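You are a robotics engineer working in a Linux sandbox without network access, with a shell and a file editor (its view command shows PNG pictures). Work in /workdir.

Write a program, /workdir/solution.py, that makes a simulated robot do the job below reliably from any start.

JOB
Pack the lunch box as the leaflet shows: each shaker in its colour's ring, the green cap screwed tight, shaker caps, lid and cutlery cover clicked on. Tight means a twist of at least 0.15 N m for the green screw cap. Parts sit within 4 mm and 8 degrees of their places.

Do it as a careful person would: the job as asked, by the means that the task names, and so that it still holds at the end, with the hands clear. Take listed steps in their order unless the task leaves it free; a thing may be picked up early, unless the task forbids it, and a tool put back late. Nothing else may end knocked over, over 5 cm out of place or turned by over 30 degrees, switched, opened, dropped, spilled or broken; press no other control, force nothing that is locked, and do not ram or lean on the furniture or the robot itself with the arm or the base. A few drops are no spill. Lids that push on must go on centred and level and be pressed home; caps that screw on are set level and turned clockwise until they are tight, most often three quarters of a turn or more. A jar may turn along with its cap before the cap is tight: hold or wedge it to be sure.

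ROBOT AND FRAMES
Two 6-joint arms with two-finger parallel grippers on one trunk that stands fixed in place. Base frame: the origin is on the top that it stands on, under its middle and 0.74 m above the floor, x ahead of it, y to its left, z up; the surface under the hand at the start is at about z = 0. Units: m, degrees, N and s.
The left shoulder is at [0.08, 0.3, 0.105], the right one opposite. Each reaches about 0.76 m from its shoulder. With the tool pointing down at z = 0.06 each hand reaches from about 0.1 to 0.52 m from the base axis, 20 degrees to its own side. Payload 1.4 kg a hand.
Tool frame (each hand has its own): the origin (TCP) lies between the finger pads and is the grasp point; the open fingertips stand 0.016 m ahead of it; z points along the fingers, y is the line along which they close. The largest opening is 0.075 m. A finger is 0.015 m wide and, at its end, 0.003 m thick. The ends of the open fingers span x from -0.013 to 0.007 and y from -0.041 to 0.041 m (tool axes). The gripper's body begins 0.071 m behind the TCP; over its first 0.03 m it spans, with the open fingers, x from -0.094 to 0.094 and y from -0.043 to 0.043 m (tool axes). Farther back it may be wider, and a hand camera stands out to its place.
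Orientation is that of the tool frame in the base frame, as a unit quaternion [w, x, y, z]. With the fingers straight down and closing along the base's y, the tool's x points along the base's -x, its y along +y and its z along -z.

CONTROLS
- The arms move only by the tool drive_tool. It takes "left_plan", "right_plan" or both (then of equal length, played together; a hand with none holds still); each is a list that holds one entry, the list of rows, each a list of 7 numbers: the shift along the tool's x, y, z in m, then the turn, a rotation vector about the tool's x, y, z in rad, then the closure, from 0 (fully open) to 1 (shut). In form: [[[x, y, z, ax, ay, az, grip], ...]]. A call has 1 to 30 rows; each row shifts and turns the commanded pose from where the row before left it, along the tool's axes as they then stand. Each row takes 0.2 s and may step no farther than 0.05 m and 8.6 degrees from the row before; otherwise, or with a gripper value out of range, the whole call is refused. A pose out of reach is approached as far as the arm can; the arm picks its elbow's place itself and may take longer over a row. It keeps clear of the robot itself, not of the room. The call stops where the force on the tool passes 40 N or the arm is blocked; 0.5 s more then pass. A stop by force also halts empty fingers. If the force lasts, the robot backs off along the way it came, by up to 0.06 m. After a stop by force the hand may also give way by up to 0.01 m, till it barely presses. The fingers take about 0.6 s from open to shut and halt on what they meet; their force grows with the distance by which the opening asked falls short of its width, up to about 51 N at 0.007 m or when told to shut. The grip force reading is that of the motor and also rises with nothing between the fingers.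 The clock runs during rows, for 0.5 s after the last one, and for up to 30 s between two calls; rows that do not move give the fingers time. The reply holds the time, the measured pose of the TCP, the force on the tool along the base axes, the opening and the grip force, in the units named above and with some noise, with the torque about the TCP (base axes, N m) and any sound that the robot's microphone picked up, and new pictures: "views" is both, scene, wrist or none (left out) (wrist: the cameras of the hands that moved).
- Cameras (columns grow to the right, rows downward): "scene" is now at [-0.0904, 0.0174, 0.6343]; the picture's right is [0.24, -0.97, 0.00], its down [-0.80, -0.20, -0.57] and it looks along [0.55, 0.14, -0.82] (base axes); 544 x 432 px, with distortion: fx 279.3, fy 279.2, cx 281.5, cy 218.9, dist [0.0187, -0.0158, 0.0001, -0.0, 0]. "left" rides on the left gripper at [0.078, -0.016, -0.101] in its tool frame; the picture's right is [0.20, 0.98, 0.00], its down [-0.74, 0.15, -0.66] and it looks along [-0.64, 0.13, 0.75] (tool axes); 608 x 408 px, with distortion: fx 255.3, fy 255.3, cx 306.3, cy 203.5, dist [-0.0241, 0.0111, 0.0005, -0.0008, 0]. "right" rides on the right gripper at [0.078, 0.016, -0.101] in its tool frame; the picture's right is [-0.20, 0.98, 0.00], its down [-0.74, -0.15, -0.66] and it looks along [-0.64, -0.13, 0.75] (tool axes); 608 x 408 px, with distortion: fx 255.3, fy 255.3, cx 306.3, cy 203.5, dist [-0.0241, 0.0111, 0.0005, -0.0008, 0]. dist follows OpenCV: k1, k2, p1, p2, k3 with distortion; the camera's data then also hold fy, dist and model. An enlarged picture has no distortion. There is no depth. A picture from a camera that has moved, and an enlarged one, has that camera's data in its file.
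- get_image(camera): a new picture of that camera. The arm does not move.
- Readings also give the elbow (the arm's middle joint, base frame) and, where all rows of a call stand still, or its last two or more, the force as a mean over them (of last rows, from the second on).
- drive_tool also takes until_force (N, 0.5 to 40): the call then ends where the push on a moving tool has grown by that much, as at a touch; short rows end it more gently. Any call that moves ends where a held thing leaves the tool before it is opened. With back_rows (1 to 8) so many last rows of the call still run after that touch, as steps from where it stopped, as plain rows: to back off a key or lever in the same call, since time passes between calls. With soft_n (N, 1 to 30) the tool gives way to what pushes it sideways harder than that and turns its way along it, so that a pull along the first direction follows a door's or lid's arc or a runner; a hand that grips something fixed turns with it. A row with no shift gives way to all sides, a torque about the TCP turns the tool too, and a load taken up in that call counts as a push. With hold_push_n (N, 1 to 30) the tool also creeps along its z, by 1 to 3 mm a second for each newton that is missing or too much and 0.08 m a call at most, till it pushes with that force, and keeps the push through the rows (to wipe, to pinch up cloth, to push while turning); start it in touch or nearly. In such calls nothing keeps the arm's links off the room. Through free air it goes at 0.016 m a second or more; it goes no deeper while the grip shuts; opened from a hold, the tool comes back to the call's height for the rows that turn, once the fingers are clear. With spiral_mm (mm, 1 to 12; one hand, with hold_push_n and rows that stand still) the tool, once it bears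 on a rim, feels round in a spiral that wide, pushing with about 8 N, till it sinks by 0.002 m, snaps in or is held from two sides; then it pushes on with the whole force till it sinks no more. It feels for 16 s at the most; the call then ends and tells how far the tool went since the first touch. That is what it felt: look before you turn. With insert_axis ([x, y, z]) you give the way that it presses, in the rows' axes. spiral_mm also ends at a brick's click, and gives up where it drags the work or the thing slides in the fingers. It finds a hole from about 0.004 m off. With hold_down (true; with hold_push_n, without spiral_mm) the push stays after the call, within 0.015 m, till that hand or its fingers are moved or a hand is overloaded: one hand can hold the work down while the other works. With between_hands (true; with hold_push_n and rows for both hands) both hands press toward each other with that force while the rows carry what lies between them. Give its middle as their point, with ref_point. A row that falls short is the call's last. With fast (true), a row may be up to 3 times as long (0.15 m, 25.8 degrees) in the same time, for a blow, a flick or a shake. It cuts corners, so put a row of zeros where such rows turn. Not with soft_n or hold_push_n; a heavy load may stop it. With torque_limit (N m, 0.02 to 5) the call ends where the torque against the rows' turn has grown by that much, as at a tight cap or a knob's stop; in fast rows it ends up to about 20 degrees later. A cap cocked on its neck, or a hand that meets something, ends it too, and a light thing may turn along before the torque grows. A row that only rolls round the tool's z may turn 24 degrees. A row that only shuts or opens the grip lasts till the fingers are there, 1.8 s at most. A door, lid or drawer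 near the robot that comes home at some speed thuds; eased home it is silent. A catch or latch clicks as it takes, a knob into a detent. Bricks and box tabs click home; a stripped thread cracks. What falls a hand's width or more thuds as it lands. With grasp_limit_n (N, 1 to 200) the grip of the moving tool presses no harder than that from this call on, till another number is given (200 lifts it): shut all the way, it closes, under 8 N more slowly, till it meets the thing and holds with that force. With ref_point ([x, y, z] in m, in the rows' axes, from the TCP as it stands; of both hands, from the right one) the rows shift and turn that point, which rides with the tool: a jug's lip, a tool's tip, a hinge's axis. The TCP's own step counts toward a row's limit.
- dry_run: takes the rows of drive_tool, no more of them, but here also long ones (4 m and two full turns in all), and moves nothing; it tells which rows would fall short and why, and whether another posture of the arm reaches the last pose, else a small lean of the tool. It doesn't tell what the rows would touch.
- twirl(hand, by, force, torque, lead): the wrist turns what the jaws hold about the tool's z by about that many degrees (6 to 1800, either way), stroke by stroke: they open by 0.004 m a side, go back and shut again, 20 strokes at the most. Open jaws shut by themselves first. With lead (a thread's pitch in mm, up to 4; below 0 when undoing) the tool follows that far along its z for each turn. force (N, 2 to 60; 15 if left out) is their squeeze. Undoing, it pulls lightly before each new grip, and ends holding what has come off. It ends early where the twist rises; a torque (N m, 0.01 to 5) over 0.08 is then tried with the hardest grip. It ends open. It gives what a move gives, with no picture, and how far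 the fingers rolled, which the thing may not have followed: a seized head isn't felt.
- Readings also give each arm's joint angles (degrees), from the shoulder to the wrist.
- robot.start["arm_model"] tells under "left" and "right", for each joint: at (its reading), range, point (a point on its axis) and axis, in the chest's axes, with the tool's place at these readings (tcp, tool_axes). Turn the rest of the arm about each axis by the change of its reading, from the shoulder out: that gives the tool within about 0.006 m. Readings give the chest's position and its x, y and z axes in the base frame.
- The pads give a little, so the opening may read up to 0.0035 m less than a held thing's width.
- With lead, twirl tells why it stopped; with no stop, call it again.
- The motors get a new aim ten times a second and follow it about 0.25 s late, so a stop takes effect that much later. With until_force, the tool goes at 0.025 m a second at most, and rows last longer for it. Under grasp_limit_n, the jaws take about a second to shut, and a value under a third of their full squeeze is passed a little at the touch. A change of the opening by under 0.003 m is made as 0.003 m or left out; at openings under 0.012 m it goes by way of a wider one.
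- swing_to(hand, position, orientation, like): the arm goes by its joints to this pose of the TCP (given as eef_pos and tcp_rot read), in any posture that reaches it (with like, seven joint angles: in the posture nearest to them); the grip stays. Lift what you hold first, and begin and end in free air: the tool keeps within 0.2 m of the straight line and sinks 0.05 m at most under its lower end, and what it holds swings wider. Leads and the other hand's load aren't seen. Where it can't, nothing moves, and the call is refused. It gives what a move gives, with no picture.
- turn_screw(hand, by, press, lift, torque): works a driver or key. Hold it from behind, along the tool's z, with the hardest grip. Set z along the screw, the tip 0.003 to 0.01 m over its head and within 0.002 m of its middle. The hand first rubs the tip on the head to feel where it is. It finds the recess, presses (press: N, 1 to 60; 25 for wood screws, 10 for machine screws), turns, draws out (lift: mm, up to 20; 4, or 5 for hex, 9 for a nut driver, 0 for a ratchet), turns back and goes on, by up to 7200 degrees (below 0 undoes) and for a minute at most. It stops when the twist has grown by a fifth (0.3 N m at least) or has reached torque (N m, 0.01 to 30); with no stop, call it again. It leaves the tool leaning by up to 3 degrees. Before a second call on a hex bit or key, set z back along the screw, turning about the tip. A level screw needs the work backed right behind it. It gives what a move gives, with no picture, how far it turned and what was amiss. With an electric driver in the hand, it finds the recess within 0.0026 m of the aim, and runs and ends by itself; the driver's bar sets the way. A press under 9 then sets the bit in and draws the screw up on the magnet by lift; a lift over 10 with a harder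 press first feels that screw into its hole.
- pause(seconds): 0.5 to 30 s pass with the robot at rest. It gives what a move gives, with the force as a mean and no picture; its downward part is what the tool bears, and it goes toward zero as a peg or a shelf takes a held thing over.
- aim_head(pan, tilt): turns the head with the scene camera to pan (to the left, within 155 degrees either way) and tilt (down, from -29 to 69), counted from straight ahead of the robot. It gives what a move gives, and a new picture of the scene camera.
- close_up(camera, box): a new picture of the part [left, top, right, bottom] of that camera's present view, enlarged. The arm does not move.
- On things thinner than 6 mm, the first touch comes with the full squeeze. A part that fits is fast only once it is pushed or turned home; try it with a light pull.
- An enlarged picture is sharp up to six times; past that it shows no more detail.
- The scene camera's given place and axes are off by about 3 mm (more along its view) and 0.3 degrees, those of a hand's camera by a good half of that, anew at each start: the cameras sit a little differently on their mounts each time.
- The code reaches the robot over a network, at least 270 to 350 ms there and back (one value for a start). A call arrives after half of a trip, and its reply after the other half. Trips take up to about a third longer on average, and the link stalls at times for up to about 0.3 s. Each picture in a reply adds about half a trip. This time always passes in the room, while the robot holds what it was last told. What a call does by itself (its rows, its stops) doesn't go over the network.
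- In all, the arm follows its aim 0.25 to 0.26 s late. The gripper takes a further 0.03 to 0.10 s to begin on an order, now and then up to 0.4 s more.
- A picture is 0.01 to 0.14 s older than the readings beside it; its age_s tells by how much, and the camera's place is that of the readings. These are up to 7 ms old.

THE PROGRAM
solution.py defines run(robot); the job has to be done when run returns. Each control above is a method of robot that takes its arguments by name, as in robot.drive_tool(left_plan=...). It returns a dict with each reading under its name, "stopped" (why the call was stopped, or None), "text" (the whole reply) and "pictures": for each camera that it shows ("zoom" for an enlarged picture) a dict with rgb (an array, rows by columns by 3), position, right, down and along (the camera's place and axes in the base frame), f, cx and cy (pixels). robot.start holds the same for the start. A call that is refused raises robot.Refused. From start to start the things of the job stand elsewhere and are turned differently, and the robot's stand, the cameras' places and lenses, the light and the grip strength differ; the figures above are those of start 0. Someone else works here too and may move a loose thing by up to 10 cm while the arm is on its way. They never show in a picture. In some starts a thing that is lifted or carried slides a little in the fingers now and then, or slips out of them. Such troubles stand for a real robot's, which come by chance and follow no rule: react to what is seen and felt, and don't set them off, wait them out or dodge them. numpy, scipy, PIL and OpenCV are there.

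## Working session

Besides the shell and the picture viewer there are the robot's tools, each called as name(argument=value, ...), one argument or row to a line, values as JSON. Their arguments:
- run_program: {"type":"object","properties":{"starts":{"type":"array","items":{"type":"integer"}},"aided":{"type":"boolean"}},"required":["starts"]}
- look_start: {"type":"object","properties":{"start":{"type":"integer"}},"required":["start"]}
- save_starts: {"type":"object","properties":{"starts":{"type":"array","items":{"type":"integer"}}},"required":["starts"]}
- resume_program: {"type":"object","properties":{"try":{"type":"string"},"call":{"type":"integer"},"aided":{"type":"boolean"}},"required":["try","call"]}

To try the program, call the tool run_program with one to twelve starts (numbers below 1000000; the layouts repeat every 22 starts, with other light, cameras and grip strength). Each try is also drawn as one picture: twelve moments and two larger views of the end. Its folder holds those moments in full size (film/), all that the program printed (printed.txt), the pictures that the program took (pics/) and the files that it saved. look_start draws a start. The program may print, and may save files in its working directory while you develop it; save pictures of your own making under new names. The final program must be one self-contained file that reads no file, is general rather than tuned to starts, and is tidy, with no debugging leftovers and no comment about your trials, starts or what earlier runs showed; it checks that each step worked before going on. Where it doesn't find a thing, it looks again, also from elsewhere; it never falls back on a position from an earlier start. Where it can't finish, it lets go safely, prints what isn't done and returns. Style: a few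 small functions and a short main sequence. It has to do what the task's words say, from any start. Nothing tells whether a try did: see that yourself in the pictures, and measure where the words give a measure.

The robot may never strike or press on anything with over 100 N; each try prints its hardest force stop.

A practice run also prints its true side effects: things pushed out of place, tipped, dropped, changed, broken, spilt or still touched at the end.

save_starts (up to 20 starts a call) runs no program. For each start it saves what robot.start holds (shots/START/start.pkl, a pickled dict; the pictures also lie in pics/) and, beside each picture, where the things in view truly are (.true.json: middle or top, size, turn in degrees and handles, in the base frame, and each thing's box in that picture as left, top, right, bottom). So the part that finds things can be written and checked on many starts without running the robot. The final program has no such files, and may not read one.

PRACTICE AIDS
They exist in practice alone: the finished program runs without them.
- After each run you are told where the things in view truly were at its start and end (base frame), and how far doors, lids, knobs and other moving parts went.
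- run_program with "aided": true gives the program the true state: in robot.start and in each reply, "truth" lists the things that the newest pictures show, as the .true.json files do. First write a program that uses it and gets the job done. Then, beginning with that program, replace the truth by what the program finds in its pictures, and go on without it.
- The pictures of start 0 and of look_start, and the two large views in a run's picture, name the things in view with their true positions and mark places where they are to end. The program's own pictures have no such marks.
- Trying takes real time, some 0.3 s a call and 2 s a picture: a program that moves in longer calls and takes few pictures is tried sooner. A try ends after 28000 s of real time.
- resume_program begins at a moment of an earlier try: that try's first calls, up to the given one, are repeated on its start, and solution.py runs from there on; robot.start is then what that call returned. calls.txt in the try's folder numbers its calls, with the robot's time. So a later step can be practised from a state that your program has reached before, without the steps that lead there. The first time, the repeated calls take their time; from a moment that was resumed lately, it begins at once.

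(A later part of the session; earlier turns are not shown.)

```bash
cd /workdir; ls; wc -l src/*.py; cat dev/build.py; cat dev/wrapper.py; ls runs | tail -30; df -h /workdir | tail -1; nproc; free -g
```

```text
dev
pics
runs
shots
solution.py
src
start0
tmp
    66 src/a_geometry.py
   117 src/b_solids.py
   109 src/c_parts.py
   199 src/d_fit.py
    99 src/e_kin.py
    72 src/f_search.py
   194 src/g_arm.py
   135 src/h_scene.py
   107 src/i_route.py
   105 src/j_calibrate.py
   105 src/k_plan.py
   511 src/l_moves.py
   129 src/m_job.py
  1948 total
"""Joins src into one self-contained solution.py without the development notes."""
import glob,re,sys
parts=[]
for f in sorted(glob.glob('/workdir/src/*.py')):
    parts.append(''.join(l for l in open(f) if not re.match(r'\s*(note\(|scene\.robot\.(keep|mark)\()',l)).strip('\n'))
s='\n\n\n'.join(parts)+'\n'; compile(s,'solution.py','exec')
assert not re.search(r'note\(|robot\.(last|n\b|keep|mark)|open\(',s)
open(sys.argv[1] if len(sys.argv)>1 else '/workdir/solution.py','w').write(s); print(len(s.splitlines()),'lines')
import sys; sys.path.insert(0,'/workdir/dev')
from harness import *
@main
def run(R):
    scene=R.scene=Scene(R)
    get_ready(scene); save(scene,'calibrated')
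    R.aim_head(pan=heading(scene['box'].pose[:,3]-HEAD)*.6,tilt=55)
    log('survey',survey_errors(R,scene))
    work(scene); finish(scene)
024_start33
024_start48
024_start57
025_start15
025_start17
025_start19
025_start49
025_start50
025_start51
025_start52
025_start79
026_start50
027_start101
027_start31
027_start34
027_start36
027_start39
027_start40
027_start55
027_start74
028_start55
028_start66
028_start67
028_start68
028_start69
028_start70
028_start71
028_start76
028_start81
028_start82
/dev/vda        252G  7.3G   74G   9% /
2
               total        used        free      shared  buff/cache   available
Mem:               3           0           3           0           0           3
Swap:              0           0           0
```

```bash
cd /workdir; cat src/a_geometry.py src/b_solids.py src/c_parts.py
```

```text
"""Packs the lunch box as its leaflet shows. Lengths are in mm, angles in degrees; a pose is a 4 x 4 matrix."""
from collections import namedtuple
from contextlib import suppress
from copy import copy
from functools import cached_property, lru_cache
from itertools import product

import cv2
import numpy as np
from numpy.linalg import inv, norm
from scipy.optimize import least_squares
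from scipy.spatial import ConvexHull
from scipy.spatial.distance import cdist
from scipy.spatial.transform import Rotation

cv2.setNumThreads(1)


# ---------------------------------------------------------------- poses

def pose(shift=(0, 0, 0), turn=(0, 0, 0)):
    """The pose with this shift and this rotation vector."""
    result = np.eye(4)
    result[:3, :3] = cv2.Rodrigues(np.radians(np.asarray(turn, float)))[0]
    result[:3, 3] = shift
    return result


def shift(x=0.0, y=0.0, z=0.0):
    return pose((x, y, z))


def turn(x=0.0, y=0.0, z=0.0):
    return pose(turn=(x, y, z))


def twist(of):
    """The shift and the rotation vector of a pose, as six numbers."""
    return np.r_[of[:3, 3], Rotation.from_matrix(of[:3, :3]).as_rotvec(degrees=True)]


def carried(by, points):
    return np.asarray(points, float) @ by[:3, :3].T + by[:3, 3]


def apart(first, second):
    """How far two poses lie from each other, seen from above."""
    return norm(first[:2, 3] - second[:2, 3])


def heading(vector):
    return np.degrees(np.arctan2(vector[1], vector[0]))


def wrapped(angle, period=360.0):
    return (angle + period / 2) % period - period / 2


def lean(of):
    """The angle between a pose's z axis and the upright."""
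    return np.degrees(np.arccos(np.clip(of[2, 2], -1, 1)))


def level(of, z=None):
    """The upright pose at the same place and with the same heading."""
    return pose((of[0, 3], of[1, 3], of[2, 3] if z is None else z), (0, 0, heading(of[:, 0])))
# ---------------------------------------------------------------- solids

def block(length, width, low, high, x=0.0, y=0.0):
    return np.array([(x + i * length / 2, y + j * width / 2, z) for i in (-1, 1) for j in (-1, 1) for z in (low, high)])


def lathe(profile, x=0.0, y=0.0, sides=24):
    """The points of a round body, from pairs of radius and height."""
    angle = np.arange(sides) * 2 * np.pi / sides
    return np.vstack([np.c_[x + r * np.cos(angle), y + r * np.sin(angle), np.full(sides, z)] for r, z in profile])


def drum(radius, low, high, x=0.0, y=0.0):
    return lathe([(radius, low), (radius, high)], x, y)


def globe(radius):
    return lathe([(radius * np.cos(a), radius * np.sin(a)) for a in np.radians(np.arange(-81, 82, 18))], sides=20)


def rounded(length, width, low, high, radius, x=0.0, y=0.0):
    """A block with all edges rounded."""
    corners = block(length - 2 * radius, width - 2 * radius, low + radius, high - radius, x, y)
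    bulge = lathe([(radius * np.cos(a), radius * np.sin(a)) for a in np.radians([-90, -60, -30, 0, 30, 60, 90])], sides=12)
    return (corners[:, None] + bulge).reshape(-1, 3)


class Solid:
    """A convex body of one colour, less a convex hollow that opens where it meets the body's faces."""

    def __init__(self, colour, points, hollow=None):
        self.colour = colour
        self.points = np.asarray(points, float)
        self.middle = (self.points.min(0) + self.points.max(0)) / 2
        self.radius = norm(self.points - self.middle, axis=1).max()
        hulls = [ConvexHull(p) for p in (points, hollow) if p is not None]
        self.planes = [np.unique(hull.equations.round(5), axis=0) for hull in hulls]
        self.edges = np.concatenate([self._edges(hull) for hull in hulls])
        if hollow is not None:
            outer, inner = self.planes
            self.planes[1] = inner[norm(inner[:, None] - outer, axis=2).min(1) > 1e-3]

    @staticmethod
    def _edges(hull):
        """For each edge: its two ends and the normals of its two faces."""
        face, corner = np.nonzero(hull.neighbors > np.arange(len(hull.neighbors))[:, None])
        ends = [hull.points[hull.simplices[face, (corner + k) % 3]] for k in (1, 2)]
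        normals = [hull.equations[face, :3], hull.equations[hull.neighbors[face, corner], :3]]
        return np.stack(ends + normals, 1)[(normals[0] * normals[1]).sum(1) < 0.9999]

    @staticmethod
    def _span(planes, eye, rays):
        """Where rays enter and leave a convex hull, and the faces there."""
        slope = rays @ planes[:, :3].T
        reach = -(planes[:, :3] @ eye + planes[:, 3]) / np.where(slope == 0, 1e-12, slope)
        enter, leave = np.where(slope < 0, reach, -np.inf), np.where(slope >= 0, reach, np.inf)
        return enter.max(1), leave.min(1), planes[enter.argmax(1), :3], -planes[leave.argmin(1), :3]

    def hit(self, eye, rays):
        """How far unit rays go to this solid (infinite where they miss it), and its normal there."""
        depth, normal = np.full(len(rays), np.inf), np.zeros((len(rays), 3))
        way = self.middle - eye
        near = way @ way - (rays @ way) ** 2 < self.radius ** 2
        if near.any():
            enter, leave, facing, _ = self._span(self.planes[0], eye, rays[near])
            if len(self.planes) > 1:
                first, last, _, inner = self._span(self.planes[1], eye, rays[near])
                through = (first <= enter + 0.01) & (last > enter)
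                enter, facing = np.where(through, last, enter), np.where(through[:, None], inner, facing)
            depth[near], normal[near] = np.where((enter < leave - 0.01) & (enter > 0), enter, np.inf), facing
        return depth, normal

    def distance(self, points):
        """How far points lie outside this solid, at the least."""
        outside = [(points @ planes[:, :3].T + planes[:, 3]).max(-1) for planes in self.planes]
        return outside[0] if len(outside) == 1 else np.maximum(outside[0], -outside[1])

    def rim(self, count):
        """Points round the footprint: their places, their outward normals, and the solid's bottom and top there."""
        corners = self.points[ConvexHull(self.points[:, :2]).vertices, :2]
        sides = np.roll(corners, -1, 0) - corners
        lengths = norm(sides, axis=1)
        ends = np.sqrt(lengths).cumsum()
        mark = (np.arange(count) + 0.5) * ends[-1] / count
        side = np.searchsorted(ends, mark)
        places = corners[side] + sides[side] * (1 - (ends[side] - mark) / np.sqrt(lengths[side]))[:, None]
        normals = sides[side, ::-1] * (1, -1) / lengths[side, None]
        spans = [self._span(self.planes[0], np.r_[point, 0], np.array([[0, 0, 1.0]]))[:2] for point in places - 1.2 * normals]
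        return places, normals, np.array(spans)[..., 0]


def cast(bodies, eye, rays):
    """Traces unit rays to bodies (pairs of solids and pose). Gives depth, colour name and normal for each ray."""
    depth, colour, normal = np.full(len(rays), np.inf), np.full(len(rays), 'wood', 'U8'), np.zeros((len(rays), 3))
    for solids, at in bodies:
        own_eye, own_rays = carried(inv(at), eye), rays @ at[:3, :3]
        for solid in solids:
            reach, facing = solid.hit(own_eye, own_rays)
            nearer = reach < depth
            depth[nearer], colour[nearer], normal[nearer] = reach[nearer], solid.colour, facing[nearer] @ at[:3, :3].T
    return depth, colour, normal


def clearance(points, margins, bodies):
    """For each set of points: how far all of them keep from the table and from the bodies, beyond their margins."""
    gaps = points[..., 2] - margins + 8
    low, high = (points - margins[:, None]).min((0, 1)) - 20, (points + margins[:, None]).max((0, 1)) + 20
    for solids, at in bodies:
        for solid in solids:
            corners = carried(at, solid.points)
            if (corners.min(0) > high).any() or (corners.max(0) < low).any():
                continue
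            near = ((points - carried(at, solid.middle)) ** 2).sum(-1) < (solid.radius + margins + 20) ** 2
            if near.any():
                apart = solid.distance(carried(inv(at), points[near])) - np.broadcast_to(margins, near.shape)[near]
                gaps[near] = np.minimum(gaps[near], apart)
    return np.minimum(gaps.min(-1), 20)
# ---------------------------------------------------------------- parts

# For each colour: its tint less that of the table's wood, and how much that varies.
COLOURS = {
    'wood': ((0, 0, 0), (0.45, 0.04, 0.06)),
    'teal': ((-0.5, -0.85, 0.27), (0.6, 0.22, 0.08)),
    'white': ((0.25, -0.12, 0.21), (0.3, 0.04, 0.05)),
    'black': ((-1.3, -0.08, 0.17), (0.3, 0.1, 0.1)),
    'steel': ((-0.27, -0.11, 0.18), (0.2, 0.04, 0.05)),
    'green': ((-0.33, -0.55, -0.65), (0.4, 0.12, 0.2)),
    'orange': ((-0.29, 0.43, -0.58), (0.4, 0.08, 0.2)),
    'tomato': ((-0.33, 0.18, -1.2), (0.4, 0.06, 0.3)),
    'blue': ((-0.15, -0.62, 0.65), (0.4, 0.14, 0.12)),
    'yellow': ((-0.1, 0.02, -0.39), (0.3, 0.1, 0.11)),
    'amber': ((-0.69, 0.1, -0.6), (0.3, 0.05, 0.18)),
    'slate': ((-0.23, -0.21, 0.47), (0.35, 0.06, 0.06)),
    'walnut': ((-1.0, 0.18, -0.15), (0.3, 0.06, 0.08)),
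    'oak': ((-0.4, 0.06, -0.12), (0.3, 0.05, 0.08)),
    'robot': ((-1.2, -0.1, 0.2), (0.4, 0.1, 0.1)),
}
LIGHT = 5  # A grip under so many newtons is one for soft food.


class Kind:
    """A kind of thing, with its origin under its middle and x along its length.

    It looks the same after a turn by `period` (0: round). The first `telling` solids are those to search for, in
    steps of `step`, at the height `foot`; a find needs that `merit`. Each of the `holds` is a heading, a place along
    and across it, and the width there; the fingers cover the heights `pads` and close with `force`."""

    def __init__(self, solids, period, step, telling=1, merit=0.45, foot=0, holds=(), pads=(0, 0), force=50):
        self.solids, self.period, self.step, self.merit, self.foot = solids, period, step, merit, foot
        self.holds, self.pads, self.force, self.soft = holds, pads, force, force < LIGHT
        self.rims = [(solid.colour, *solid.rim(32 // telling)) for solid in solids[:telling]]
        self.hem = np.concatenate([np.c_[places, spans[:, k]] for _, places, _, spans in self.rims for k in (0, 1)])
        self.points = np.concatenate([solid.points for solid in solids])
        self.radius, self.height = norm(self.points[:, :2], axis=1).max(), self.points[:, 2].max()
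        self.thin = np.ptp(self.points[:, 1]) < 5


def ring(colour, bore, x):
    """A ring on the box's floor, with its lead-in."""
    return [Solid(colour, drum(bore + 3, FLOOR, 11.1, x, ROW), drum(bore, FLOOR, 11.1, x, ROW)),
            Solid(colour, drum(bore + 3, 11.1, 13.3, x, ROW), lathe([(bore, 11.1), (bore + 2.8, 13.3)], x, ROW))]


def slot(angle, wall):
    """The two ribs on a wall of the box that take a divider."""
    profile = ((2, FLOOR), (5, FLOOR), (2, 35.5), (5, 39.5), (4.2, 39.5))
    return [Solid('teal', carried(turn(z=angle), [(x, side * y, z) for x in (wall - 5, wall) for y, z in profile])) for side in (-1, 1)]


def shaker(colour):
    solids = [Solid(colour, drum(10, 0, 35.5)), Solid('steel', lathe([(8.1, 35.5), (8.1, 40.5), (7, 42.7)]))]
    return Kind(solids, 0, 2.5, 2, holds=[(0, 0, 0, 20)], pads=(19, 35), force=25)


def shaker_cap(colour):
    return Kind([Solid(colour, lathe([(11.9, 0), (11.9, 11.2), (7, 12)]))], 0, 2.5, holds=[(0, 0, 0, 23.8)], pads=(1.5, 11))


def cutlery(colour, head):
    solids = [Solid(colour, rounded(93, 10.2, 0, 8, 2.8, -21)), Solid(colour, head)]
    return Kind(solids, 360, 3, 2, foot=12, holds=[(0, -5, 0, 10), (180, 5, 0, 10)], pads=(1, 8), force=25)


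def divider(length, notch, place):
    """It is held toward one end, so that the hand's camera sees that end."""
    solids = [Solid('white', np.r_[block(length, 3, 2, 34), block(length - 4, 3, 0, 36)], block(4, 3, notch, notch + 18))]
    return Kind(solids, 180, 5, foot=6, holds=[(0, place, 0, 3)], pads=(18, 36))


FLOOR, ROW = 3.6, 35.75
POT_X, SALT_X, PEPPER_X, SEATS_X = 28.6, 66.6, 95.3, (88.7, 22.9, 55.8)
BOX = Kind([Solid('teal', block(226, 146, 0, 42), block(220, 140, FLOOR, 42)),
            *ring('white', 10.75, SALT_X), *ring('black', 10.75, PEPPER_X), *ring('teal', 20.75, POT_X),
            *slot(0, 110), *slot(90, 70), *slot(180, 110), *slot(270, 70),
            *(Solid('teal', drum(11, FLOOR, 5.5, x, -ROW), drum(8, FLOOR, 5.5, x, -ROW)) for x in SEATS_X)], 360, 9,
           holds=[(angle, 25, across, 3) for angle, across in ((0, 71.5), (0, -71.5), (180, 71.5), (180, -71.5))], pads=(26, 42))
LID = Kind([Solid('teal', block(233.5, 153.5, 0, 25)),
            Solid('teal', np.r_[block(149.5, 55.5, 25, 35.8), block(145.3, 51.3, 38, 38)], block(144.5, 50.5, 25, 38)),
            Solid('teal', block(144.5, 2.6, 25, 34.3))], 180, 9, holds=[(0, 0, 0, 55.5)], pads=(27, 38))
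COVER = Kind([Solid('white', block(157, 62.6, 0, 9)), Solid('white', block(48.5, 11.4, 9, 20))], 180, 5,
             holds=[(0, 0, 0, 12), (90, 0, 0, 50)], pads=(10.5, 20))
LONG_DIVIDER, SHORT_DIVIDER = divider(219, 18, -55), divider(139, 0, -24)
ICE_PACK = Kind([Solid('blue', rounded(92, 46, 0, 36, 5.7))], 180, 5, holds=[(0, 0, 0, 46)], pads=(19, 33), force=25)
FRITTATA = Kind([Solid('yellow', rounded(42.6, 42.6, 0, 30, 2.7))], 90, 4, holds=[(0, 0, 0, 43)], pads=(13, 28), force=3)
TOMATO = Kind([Solid('tomato', globe(12.3) + (0, 0, 12))], 0, 2.5, holds=[(0, 0, 0, 24)], pads=(7, 18), force=3)
POT = Kind([Solid('amber', drum(20, 0, 34)), Solid('white', lathe([(17.2, 34), (17.2, 42.7), (16, 44)]), drum(14, 34, 44))],
           0, 2.5, 2, holds=[(0, 0, 0, 40)], pads=(18, 34), force=15)
SALT, PEPPER, WHITE_CAP, BLACK_CAP = shaker('white'), shaker('black'), shaker_cap('white'), shaker_cap('black')
GREEN_CAP = Kind([Solid('green', lathe([(21.2, 0), (21.2, 11.9), (18.5, 15.5)]))], 0, 3, holds=[(0, 0, 0, 43)], pads=(1.5, 12))
SPOON = cutlery('green', lathe([(6, 0.2), (10, 8)]) * (2.24, 1, 1) + (46, 0, 0))
FORK = cutlery('orange', np.r_[block(31.5, 20, 2.5, 5.5, 51.75), block(1, 9, 2.5, 5.5, 25.5)])

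LEAFLET = Kind([Solid('teal', carried(turn(y=30), block(0.6, 94.5, 13, 75, -0.3, -150))),
                Solid('white', [(x, y, z) for x, z in ((0, 0), (151, 262), (186, 0)) for y in (-213, 213)])], 360, 8)
BOARD = Kind([Solid('walnut', block(240, 226, 0, 10)), Solid('yellow', block(214, 200, 10, 40))], 180, 9, merit=0.2)
TRAY = Kind([Solid('slate', block(146, 62, 0, 6))], 180, 6)
DISH = Kind([Solid('white', block(163, 46, 0, 6))], 180, 5)
RACK = Kind([Solid('oak', block(100, 15, 0, 19, 0, y)) for y in (-31, -13, 13, 31)], 180, 5)
REST = Kind([Solid('oak', block(10, 86, 0, 12, x)) for x in (-42, 42)], 180, 5)
RACKED = Kind([Solid('white', block(219, 3, 6, 42, 0, 22)), Solid('white', block(139, 3, 6, 42, 0, -22)), *RACK.solids], 360, 5, 2)

THINGS = {'leaflet': LEAFLET, 'box': BOX, 'lid': LID, 'cover': COVER, 'rack': RACK, 'long divider': LONG_DIVIDER,
          'short divider': SHORT_DIVIDER, 'board': BOARD, 'tray': TRAY, 'dish': DISH, 'ice pack': ICE_PACK,
          'frittata 1': FRITTATA, 'frittata 2': FRITTATA, 'tomato 1': TOMATO, 'tomato 2': TOMATO, 'tomato 3': TOMATO,
          'pot': POT, 'salt shaker': SALT, 'pepper shaker': PEPPER, 'green cap': GREEN_CAP, 'white cap': WHITE_CAP,
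          'black cap': BLACK_CAP, 'spoon': SPOON, 'fork': FORK, 'rest': REST}
```

```bash
cd /workdir; cat src/d_fit.py src/e_kin.py src/f_search.py
```

```text
# ---------------------------------------------------------------- pictures and outline fitting

TINT_AXES = np.float32([[1 / 3, 1 / 3, 1 / 3], [1, -1, 0], [0, -1, 1]])


def tints(rgb):
    """Log brightness, log red over green and log blue over green: light and exposure only add to these."""
    return np.log(np.float32(rgb) + 6) @ TINT_AXES.T


class View:
    """A picture without distortion, with its camera's pose and what of the robot may hide things in it."""

    def __init__(self, picture):
        self.focal = np.array([picture['f'], picture.get('fy', picture['f'])])
        self.centre = np.array([picture['cx'], picture['cy']])
        self.lens = np.array([[self.focal[0], 0, self.centre[0]], [0, self.focal[1], self.centre[1]], [0, 0, 1]])
        self.rgb = picture['rgb']
        if picture.get('dist') is not None:
            self.rgb = cv2.undistort(self.rgb, self.lens, np.array(picture['dist'], float))
        self.size = np.array(self.rgb.shape[1::-1])
        self.smooth = cv2.GaussianBlur(np.float32(self.rgb), (0, 0), 0.7)
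        axes = Rotation.from_matrix(np.c_[picture['right'], picture['down'], picture['along']])
        self.pose = pose(1000 * np.array(picture['position']), axes.as_rotvec(degrees=True))
        self.screens, self._likeness = [], {}

    @cached_property
    def tint(self):
        """The picture's tints less that of the table, which is found as the one that explains most wood and paper."""
        whole = tints(self.smooth)
        ground = self.at_height(np.mgrid[:self.size[1]:8, :self.size[0]:8].transpose(1, 2, 0)[..., ::-1], 0)
        near = norm(ground - (250, 150, 0), axis=2) < 800
        tint = whole[::8, ::8][near | (near.mean() < 0.1)]
        guesses = np.mgrid[0.02:0.33:0.02, -0.5:-0.19:0.02].reshape(2, -1).T
        bare, paper = (cdist(guesses + offset, tint[:, 1:]) < 0.05 for offset in ((0, 0), (-0.1, 0.19)))
        best = ((bare.sum(1) + 0.8 * paper.sum(1) + 20) * np.exp(-50 * ((guesses - (0.18, -0.33)) ** 2).sum(1))).argmax()
        wood = np.r_[np.median(tint[:, 0]) + 0.3, guesses[best]]
        near = tint[(norm(tint[:, 1:] - wood[1:], axis=1) < 0.06) & (tint[:, 0] > wood[0] - 1)]
        return whole - np.float32(np.median(near, 0) if len(near) > 100 else wood)

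    def likeness(self, colour):
        """A picture of how well each pixel matches a colour, from 0 to 100."""
        if colour not in self._likeness:
            tint, spread = np.float32(COLOURS[colour])
            off = cv2.transform(np.square((self.tint - tint) / spread), np.ones((1, 3)))
            self._likeness[colour] = np.int16(100 / (1 + (off / 6) ** 3))
        return self._likeness[colour]

    def shows(self, colour, points):
        """How well the picture matches a colour at rows of points, from 0 to 1; -1 outside the picture."""
        local = cv2.transform(np.float32(points), self.lens @ inv(self.pose)[:3])
        depth = np.maximum(local[..., 2], 1e-3)
        found = cv2.remap(self.likeness(colour), local[..., 0] / depth, local[..., 1] / depth, cv2.INTER_NEAREST, borderValue=-100)
        return found / np.float32(100)

    @property
    def eye(self):
        return self.pose[:3, 3]

    def pixels(self, points):
        local = carried(inv(self.pose), points)
        return local[..., :2] / np.maximum(local[..., 2:], 1e-3) * self.focal + self.centre

    def rays(self, pixels):
        flat = (np.asarray(pixels, float) - self.centre) / self.focal
        rays = np.concatenate([flat, np.ones_like(flat[..., :1])], -1) @ self.pose[:3, :3].T
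        return rays / norm(rays, axis=-1, keepdims=True)

    def at_height(self, pixels, z):
        rays = self.rays(pixels)
        return self.eye + rays * (z - self.eye[2]) / np.minimum(rays[..., 2:], -1e-3)

    def inside(self, pixels, margin=4):
        return ((pixels > margin) & (pixels < self.size - 1 - margin)).all(-1)

    def crop(self, points):
        """The box in the picture to enlarge for these points."""
        pixels = np.clip(self.pixels(points), 0, self.size)
        half = self.size * np.clip((np.ptp(pixels, axis=0) + 24) / self.size, 1 / 6, 1).max() / 2
        middle = np.clip((pixels.min(0) + pixels.max(0)) / 2, half, self.size - half)
        return [int(edge) for edge in np.r_[middle - half, middle + half]]

    def sample(self, pixels):
        pixels = np.float32(pixels)
        return cv2.remap(self.smooth, pixels[..., 0], pixels[..., 1], cv2.INTER_LINEAR, borderMode=cv2.BORDER_REPLICATE)


class Outline:
    """The points on a body's edges that a view should show, and the change of colour expected across each."""

    def __init__(self, view, solids, at, others=(), most=500):
        self.view = view
        points, along = self._edge_points(solids, at, most)
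        pixels = view.pixels(carried(at, points))
        across = (view.pixels(carried(at, points + 0.1 * along)) - pixels)[:, ::-1] * (1, -1)
        across /= norm(across, axis=1, keepdims=True) + 1e-9
        depth = norm(carried(at, points) - view.eye, axis=1)
        gap = np.maximum(1.5, 0.4 * view.focal[0] / depth)[:, None]
        rays = view.rays(np.r_[pixels - gap * across, pixels, pixels + gap * across])
        traced = cast([(solids, at), *others, *view.screens], view.eye, rays)
        reach, colour, normal = (np.array(np.split(part, 3)) for part in traced)
        reach = np.minimum(reach, 1e4)
        seam = (colour[0] == colour[2]) & ((normal[0] * normal[2]).sum(1) > 0.95) & (abs(reach[0] - reach[2]) < 4)
        keep = (reach[1] > depth - 1.5) & ~seam & (colour != 'robot').all(0)
        self.points, self.across, self.origin = points[keep], across[keep], pixels[keep]
        self.change = np.array([np.subtract(COLOURS[b][0], COLOURS[a][0]) for a, b in colour[::2, keep].T]).reshape(-1, 3)
        self.change[:, 0] = np.sign(self.change[:, 0]) * np.maximum(abs(self.change[:, 0]) - 0.7, 0) / 2
        self.coloured = norm(self.change, axis=1) > 0.1

    def _edge_points(self, solids, at, most):
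        view, eye = self.view, carried(inv(at), self.view.eye)
        start, end, first, second = np.concatenate([solid.edges for solid in solids]).transpose(1, 0, 2)
        horizon = ((start - eye) * first).sum(1) * ((start - eye) * second).sum(1) < 0
        keep = horizon | ((first * second).sum(1) < 0.8)
        start, way = start[keep], (end - start)[keep]
        length = np.r_[0, norm(way, axis=1).cumsum()]
        mark = np.linspace(0, length[-1], 8 * most + 2)[1:-1]
        edge = np.searchsorted(length, mark) - 1
        along = way[edge] / norm(way[edge], axis=1, keepdims=True)
        points = start[edge] + along * (mark - length[edge])[:, None]
        shown = np.flatnonzero(view.inside(view.pixels(carried(at, points))))
        apart = 2.5 * norm(eye) / view.focal[0] / (mark[1] - mark[0])
        shown = shown[::int(max(len(shown) / most, apart, 0.5) + 0.5)]
        return points[shown], along[shown]

    def search(self, span):
        """Looks across each edge point. Gives the offsets (pixels) and strengths of the likely edges there."""
        pitch = max(1.0, span / 16)
        steps = np.arange(-np.ceil(span / pitch) - 4, np.ceil(span / pitch) + 5) * pitch
        line = self.origin[:, None] + steps[:, None] * self.across[:, None]
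        side = self.across[:, None, ::-1] * (1.2, -1.2)
        colours = (self.view.sample(line) + self.view.sample(line + side) + self.view.sample(line - side)) / 3
        profile = tints(colours)
        slope, contrast = (norm(values[:, 4:-2] - values[:, 2:-4], axis=2) for values in (colours, profile))
        before, peak, after = slope[:, :-2], slope[:, 1:-1], slope[:, 2:]
        offset = steps[4:-4] + pitch * np.clip((after - before) / (2 * (2 * peak - before - after) + 1e-6), -0.5, 0.5)
        strength = ((peak >= before) & (peak > after)) * (1 - 1 / (1 + (contrast[:, 1:-1] / 0.07) ** 2))
        step = (profile[:, 6:-2] + profile[:, 7:-1] - profile[:, 2:-6] - profile[:, 1:-7]) / 2
        match = np.einsum('psc,pc->ps', step, self.change) / ((self.change ** 2).sum(1, keepdims=True) + 1e-6)
        return offset, strength * np.where(self.coloured[:, None], np.clip(2.5 * match - 0.2, 0.03, 1), 0.5)

    def misses(self, at):
        """How far each point lies across its edge from where the search began, and how that goes with the pose."""
        tried = [at] + [at @ pose(d[:3], d[3:]) for d in 0.01 * np.eye(6)]
        across = ((self.view.pixels([carried(t, self.points) for t in tried]) - self.origin) * self.across).sum(2)
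        return across[0], (across[1:] - across[0]).T / 0.01


class Fit:
    """Fits a body's pose to its edges in some views.

    `loose` says how far the body may have shifted and turned from the guess, about the pose `pivot` if one is
    given, and `span` how far to look for edges. `score` is the share of colour edges that the pictures bear out,
    `doubt` what is left uncertain."""

    def __init__(self, views, solids, guess, loose, span, others=(), pivot=None, most=500):
        self.guess, self.pose = guess, guess
        self.score, self.count, self.doubt = 0.0, 0, np.maximum(loose, 1e-3)
        lever = np.eye(4) if pivot is None else inv(pivot) @ guess
        seen = np.array([twist(lever @ pose(d[:3], d[3:]) @ inv(lever)) for d in 0.01 * np.eye(6)]) / 0.01 / self.doubt
        self.prior = seen @ seen.T
        for wide in (span, span / 2.5, span / 8):
            self.outlines = [Outline(view, solids, self.pose, others, most) for view in views]
            self.outlines = [outline for outline in self.outlines if len(outline.points) > 5]
            if not self.outlines:
                return
            scales = [self._scale(outline) for outline in self.outlines]
            found = [outline.search(max(wide * s, 4)) for outline, s in zip(self.outlines, scales)]
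            for window in wide * np.array([0.6, 0.4, 0.28, 0.2]):
                self._step(found, scales, window, wide == span)
        self._rate(found, scales)

    def _scale(self, outline):
        """Pixels to the millimetre."""
        return outline.view.focal[0] / np.median(norm(carried(self.pose, outline.points) - outline.view.eye, axis=1))

    def _step(self, found, scales, within, coarse):
        weight = self.prior
        pull = -weight @ twist(inv(self.guess) @ self.pose)
        for outline, (offset, strength), scale in zip(self.outlines, found, scales):
            now, slope = outline.misses(self.pose)
            miss, window = offset - now[:, None], max(within * scale, 0.9)
            belief = strength * np.exp(-0.5 * (miss / window) ** 2)
            belief *= np.where(outline.coloured, 1, 0.3 if coarse else 1)[:, None] / (belief.sum(1, keepdims=True) + 0.15)
            trust = min(30 / len(now), 1) / max(min(window, 2.5), 0.25 * scale) ** 2
            weight = weight + trust * slope.T @ (slope * belief.sum(1, keepdims=True))
            pull = pull + trust * slope.T @ (belief * miss).sum(1)
        step = np.linalg.solve(weight, pull)
        self.pose, self.doubt = self.pose @ pose(step[:3], step[3:]), np.sqrt(np.diag(inv(weight)))

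    def _rate(self, found, scales):
        borne, coloured = [], []
        for outline, (offset, strength), scale in zip(self.outlines, found, scales):
            close = abs(offset - outline.misses(self.pose)[0][:, None]) < max(1.3, 0.7 * scale)
            borne.append(np.minimum((strength * close).max(1) / 0.4, 1))
            coloured.append(outline.coloured)
        borne, coloured = np.concatenate(borne), np.concatenate(coloured)
        self.count = len(borne)
        self.score = np.average(borne, weights=np.where(coloured, 1, 0.15))
# ---------------------------------------------------------------- kinematics

SIDE = {'left': 1, 'right': -1}
LOWEST = np.array([-148, -88, 20, -88, 2, -118])
HIGHEST = np.array([173, 118, 175, 88, 178, 118])
DOWN, HEAD = turn(y=180), (-160, 0, 640, 1)
UPPER_ARM, FOREARM, WRIST_DROP, TOOL = 264.0, (245.0, 60.0), 74.0, (44.0, 0.0, 166.3)


def foot(hand):
    """Where an arm's first axis stands, at the height of the shoulder."""
    return np.array([60.0, 300.0 * SIDE[hand], 105.0])


def links(hand, joints):
    """The poses of shoulder, elbow, wrist, hand and tool."""
    side = SIDE[hand]
    shoulder = pose(foot(hand), (0, 0, -side * joints[0])) @ pose((20, 0, 0), (0, joints[1], 0))
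    elbow = shoulder @ pose((0, 0, UPPER_ARM), (0, joints[2] - 90, 0))
    wrist = elbow @ pose((FOREARM[0], 0, FOREARM[1]), (0, joints[3] - 90, 0))
    palm = wrist @ pose((0, 0, -WRIST_DROP), (side * (joints[4] - 90), 0, 0)) @ turn(z=side * joints[5]) @ DOWN
    return shoulder, elbow, wrist, palm, palm @ pose(TOOL)


def tool_at(hand, joints):
    return links(hand, joints)[-1]


def joints_for(hand, tool):
    """The joint angles for a tool pose; beyond the arm's length the elbow comes out below its range."""
    side = SIDE[hand]
    palm = carried(tool, np.negative(TOOL)) - foot(hand)
    yaw = heading(palm)
    axes = turn(z=-yaw) @ tool @ DOWN
    pitch, sway, roll = heading(axes[2::-2, 2]), -np.degrees(np.arcsin(axes[1, 2])), heading(axes[1, 1::-1])
    out = norm(palm[:2]) - 20 + WRIST_DROP * np.sin(np.radians(pitch))
    up = palm[2] + WRIST_DROP * np.cos(np.radians(pitch))
    upper, fore, span = UPPER_ARM, norm(FOREARM), np.hypot(out, up)
    shoulder = np.degrees(np.arctan2(out, up) - np.arccos(np.clip((upper ** 2 + span ** 2 - fore ** 2) / (2 * upper * span), -1, 1)))
    elbow = np.degrees(np.arccos(np.clip((span ** 2 - upper ** 2 - fore ** 2) / (2 * upper * fore), -1, 1))) + heading(FOREARM)
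    elbow -= max(span - upper - fore, 0)
    return np.array([-side * yaw, shoulder, elbow, pitch + 180 - shoulder - elbow, 90 + side * sway, side * roll])


def burden(joints):
    """The torque of the arm's own weight at each joint, in N m."""
    upper, fore, pitch = np.radians(np.cumsum(joints[1:4]) - (0, 90, 180))
    wrist = -1.6 * np.sin(pitch)
    elbow = wrist + 4.9 * np.cos(fore) + 1.45 * np.sin(fore)
    return np.array([0, elbow + 8.1 * np.sin(upper), elbow, wrist, 0.63 * np.cos(np.radians(joints[4])) * np.cos(pitch), 0])


# What the robot's own guard keeps the left arm from: rods, each with its two ends and how much thinner it is than a foot.
RODS = np.array([*(rod for y in (-300, 300) for rod in ((60, y, 0, 60, y, 119, 0), (60, y - 68, 38, 60, y + 68, 38, 14))),
                 (19, 0, 40, -163, 0, 480, 33), (4, 0, 30, 4, 0, 31, 10), (60, -300, 105, 48, -254, 360, 10)])


def crowding(joints, opening):
    """How much room either arm has in a posture, before the guard keeps it from the stand or from the other arm."""
    _, _, wrist, _, tool = links('left', joints)
    balls = [(x, side * y, z) for x, y, z in ((-4, opening / 2, 5), (1, opening / 2 + 18, -60), (-69, 45, -65)) for side in (-1, 1)]
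    ways = np.r_[carried(tool, [*balls, (90, -21, -103)]), carried(wrist, [(22, 10, -26)])][:, None] - RODS[:, :3]
    rods = RODS[:, 3:6] - RODS[:, :3]
    ways -= rods * np.clip((ways * rods).sum(2) / (rods * rods).sum(1), 0, 1)[..., None]
    return ((norm(ways, axis=2) + RODS[:, 6]).min(1) - (79, 79, 80, 80, 93, 93, 79, 133)).min()


def finger(side):
    """A finger's cross-sections from tip to root, its inner face at y = 0."""
    return [block(7 - back, thick, z, z, (7 + back) / 2, side * thick / 2)[::2]
            for z, back, thick in ((16, -5, 2.5), (-16, -37, 7.5), (-54, -75, 24), (-72, -96, 24))]


FINGERS = {side: [Solid('robot', np.vstack(finger(side)[:2])), Solid('robot', np.vstack(finger(side)[1:]))] for side in (-1, 1)}
FINGERTIPS = [Solid('black', [(x, side * (37.7 + y), z) for z, back, thick in ((15.5, -3, 2), (13, -6.6, 3), (-16, -30, 7.5))
                              for x in (6.3, back) for y in (0, thick)]) for side in (-1, 1)]
PAD = np.array([(x, 0, z) for z in np.arange(15.5, -12, -1) for x in np.arange(6, max(z - 19, -13), -1)])
PALM = [Solid('robot', block(106, 92, -95, -70, -43)), Solid('robot', drum(30, -200, -95, -44))]
LIMBS = [[Solid('robot', block(80, 80, -40, 304))], [Solid('robot', block(325, 76, -38, 98, 122))],
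         [Solid('robot', block(130, 80, -105, 35, 30))]]
STAND = [*(Solid('robot', points) for y in (-300, 300) for points in (drum(42, 0, 140, 60, y), block(72, 202, 0, 6, 60, y))),
         Solid('robot', drum(55, 0, 20)), Solid('robot', np.r_[drum(28, 0, 1), drum(28, 480, 481, -125)])]


def hand_bodies(tool, opening):
    return [(PALM, tool)] + [(FINGERS[side], tool @ shift(y=side * opening / 2)) for side in (-1, 1)]


def hand_points(hand, opening):
    """Points all over a hand, and how far to keep things from each."""
    points = []
    for z in (16, 11, 5, -1, -8, -16, -28, -40, -54):
        back, thick = z - 21, np.interp(z, (-54, -16, 16), (24, 7.5, 2.5))
        for x in np.linspace(7, back, 2 + int((7 - back) / (6.5 if z > -20 else 14))):
            points += [(x, side * (opening / 2 + thick), z, max(-z / 12, 0)) for side in (-1, 1)]
    points += [(x, y * max(40, opening / 2 + 20), -72, 12) for x in (-90, -44, 3) for y in (-1, 0, 1)]
    points = np.array([*points, (89, -16 * SIDE[hand], -116, 26), (40, -8 * SIDE[hand], -122, 14), (-44, 0, -130, 38),
                       (-44, 0, -185, 45), (-44, 0, -240, 50)])
    return points[:, :3], points[:, 3]
# ---------------------------------------------------------------- finding things

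def within_reach(points):
    return (np.hypot(points[:, 0] - 60, abs(points[:, 1]) - 300) < 780) & (points[:, 0] > -130)


def vacant(bodies, points):
    """Which points lie outside the hulls of all these bodies."""
    return np.all([(carried(inv(at), points) @ solid.planes[0][:, :3].T + solid.planes[0][:, 3]).max(-1) > 4
                   for solids, at in [*bodies, (STAND, np.eye(4))] for solid in solids], 0)


def rim_match(view, kind, places, z, gap, stride=1):
    """For places (x, y, heading): how well the picture has the kind's colours inside its outline and not outside."""
    angle = np.radians(places[:, 2])
    spin, middle = np.complex64(np.exp(1j * angle))[:, None], np.complex64(places[:, :2] @ (1, 1j))[:, None]
    steps = []
    for colour, points, normals, spans in kind.rims:
        points, normals = (np.complex64(part[::stride] @ (1, 1j)) * spin for part in (points, normals))
        points += middle
        far_side = ((points - complex(*view.eye[:2])) * normals.conj()).real > 0
        heights = np.where(far_side, *np.float32(z + spans[::stride, ::-1].T))
        probes = (points + way * normals for way in (-gap, gap))
        inner, outer = (view.shows(colour, cv2.merge([probe.real, probe.imag, heights])) for probe in probes)
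        steps.append(np.where(np.minimum(inner, outer) < 0, 0.2, inner * (1 - 0.9 * outer)))
    return np.hstack(steps).mean(1)


def candidates(view, kind, z, around, radius, count, taken):
    """The best few places of a kind in one picture, each as its match and its pose."""
    stride = max(1, int(0.6 * kind.step * view.focal[0] / norm(view.eye - np.r_[around[:2], 0])))
    coloured = cv2.dilate(view.likeness(kind.rims[0][0])[::stride, ::stride], np.ones((5, 5))) > 50
    spots = view.at_height(np.argwhere(coloured)[:, ::-1] * stride, z + kind.rims[0][3].mean())
    spots[:, :2] = (spots[:, :2] / kind.step).round() * kind.step
    near = (norm(spots[:, :2] - around[:2], axis=1) < radius + kind.radius) & within_reach(spots)
    spots = np.unique(spots[near].round(2), axis=0)
    if len(spots):
        ways = spots - view.eye
        spots = spots[cast(view.screens, view.eye, ways / norm(ways, axis=1, keepdims=True))[0] > norm(ways, axis=1)]
    if not len(spots):
        return []
    middle = kind.rims[0][1].mean(0)
    headings = np.arange(0, max(kind.period, 1), np.degrees(1.4 * kind.step / norm(kind.rims[0][1] - middle, axis=1).max()))
    offsets = np.array([np.r_[-turn(z=angle)[:2, :2] @ middle, angle] for angle in headings])
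    places = (spots[:, None] * (1, 1, 0) + offsets).reshape(-1, 3)
    for stride, kept in ((4, 1500), (1, 300)):
        batches = np.array_split(places, len(places) // 20000 + 1)
        match = np.concatenate([rim_match(view, kind, batch, z, kind.step, stride) for batch in batches])
        if stride == 1:
            match *= vacant(taken, places * (1, 1, 0) + (0, 0, z + 6))
        best = np.argsort(-match)[:kept]
        places, match = places[best], match[best]
    found = []
    for value, (x, y, angle) in zip(match, places):
        if value > 0.25 and len(found) < count and all(norm(at[:2, 3] - (x, y)) > 5 * kind.step for _, at in found):
            found.append((value, pose((x, y, z), (0, 0, angle))))
    return found


def search(views, kind, z, around, radius, taken=()):
    """The likely poses of a kind of thing at a height, near a point and outside some bodies, by falling merit."""
    rough = [(value, at, view) for view in views for value, at in candidates(view, kind, z, around, radius, 4, taken)]
    fitted = []
    for _, at, view in sorted(rough, key=lambda item: -item[0])[:10]:
        for guess in (at, at @ turn(z=180)) if kind is BOX else (at,):
            loose = (2 * kind.step, 2 * kind.step, 0, 0, 0, 6 if kind.period else 0)
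            fit = Fit([view], kind.solids, guess, loose, 2 * kind.step, most=250)
            place = np.r_[fit.pose[:2, 3], heading(fit.pose[:, 0])]
            match = rim_match(view, kind, place[None], z, 1 + 0.4 * kind.step)[0]
            if norm(place[:2] - around[:2]) < radius and vacant(taken, fit.pose[:3, 3] + (0, 0, 6)):
                fitted.append((np.sqrt(match * fit.score), fit.pose))
    return sorted(fitted, key=lambda item: -item[0])
```

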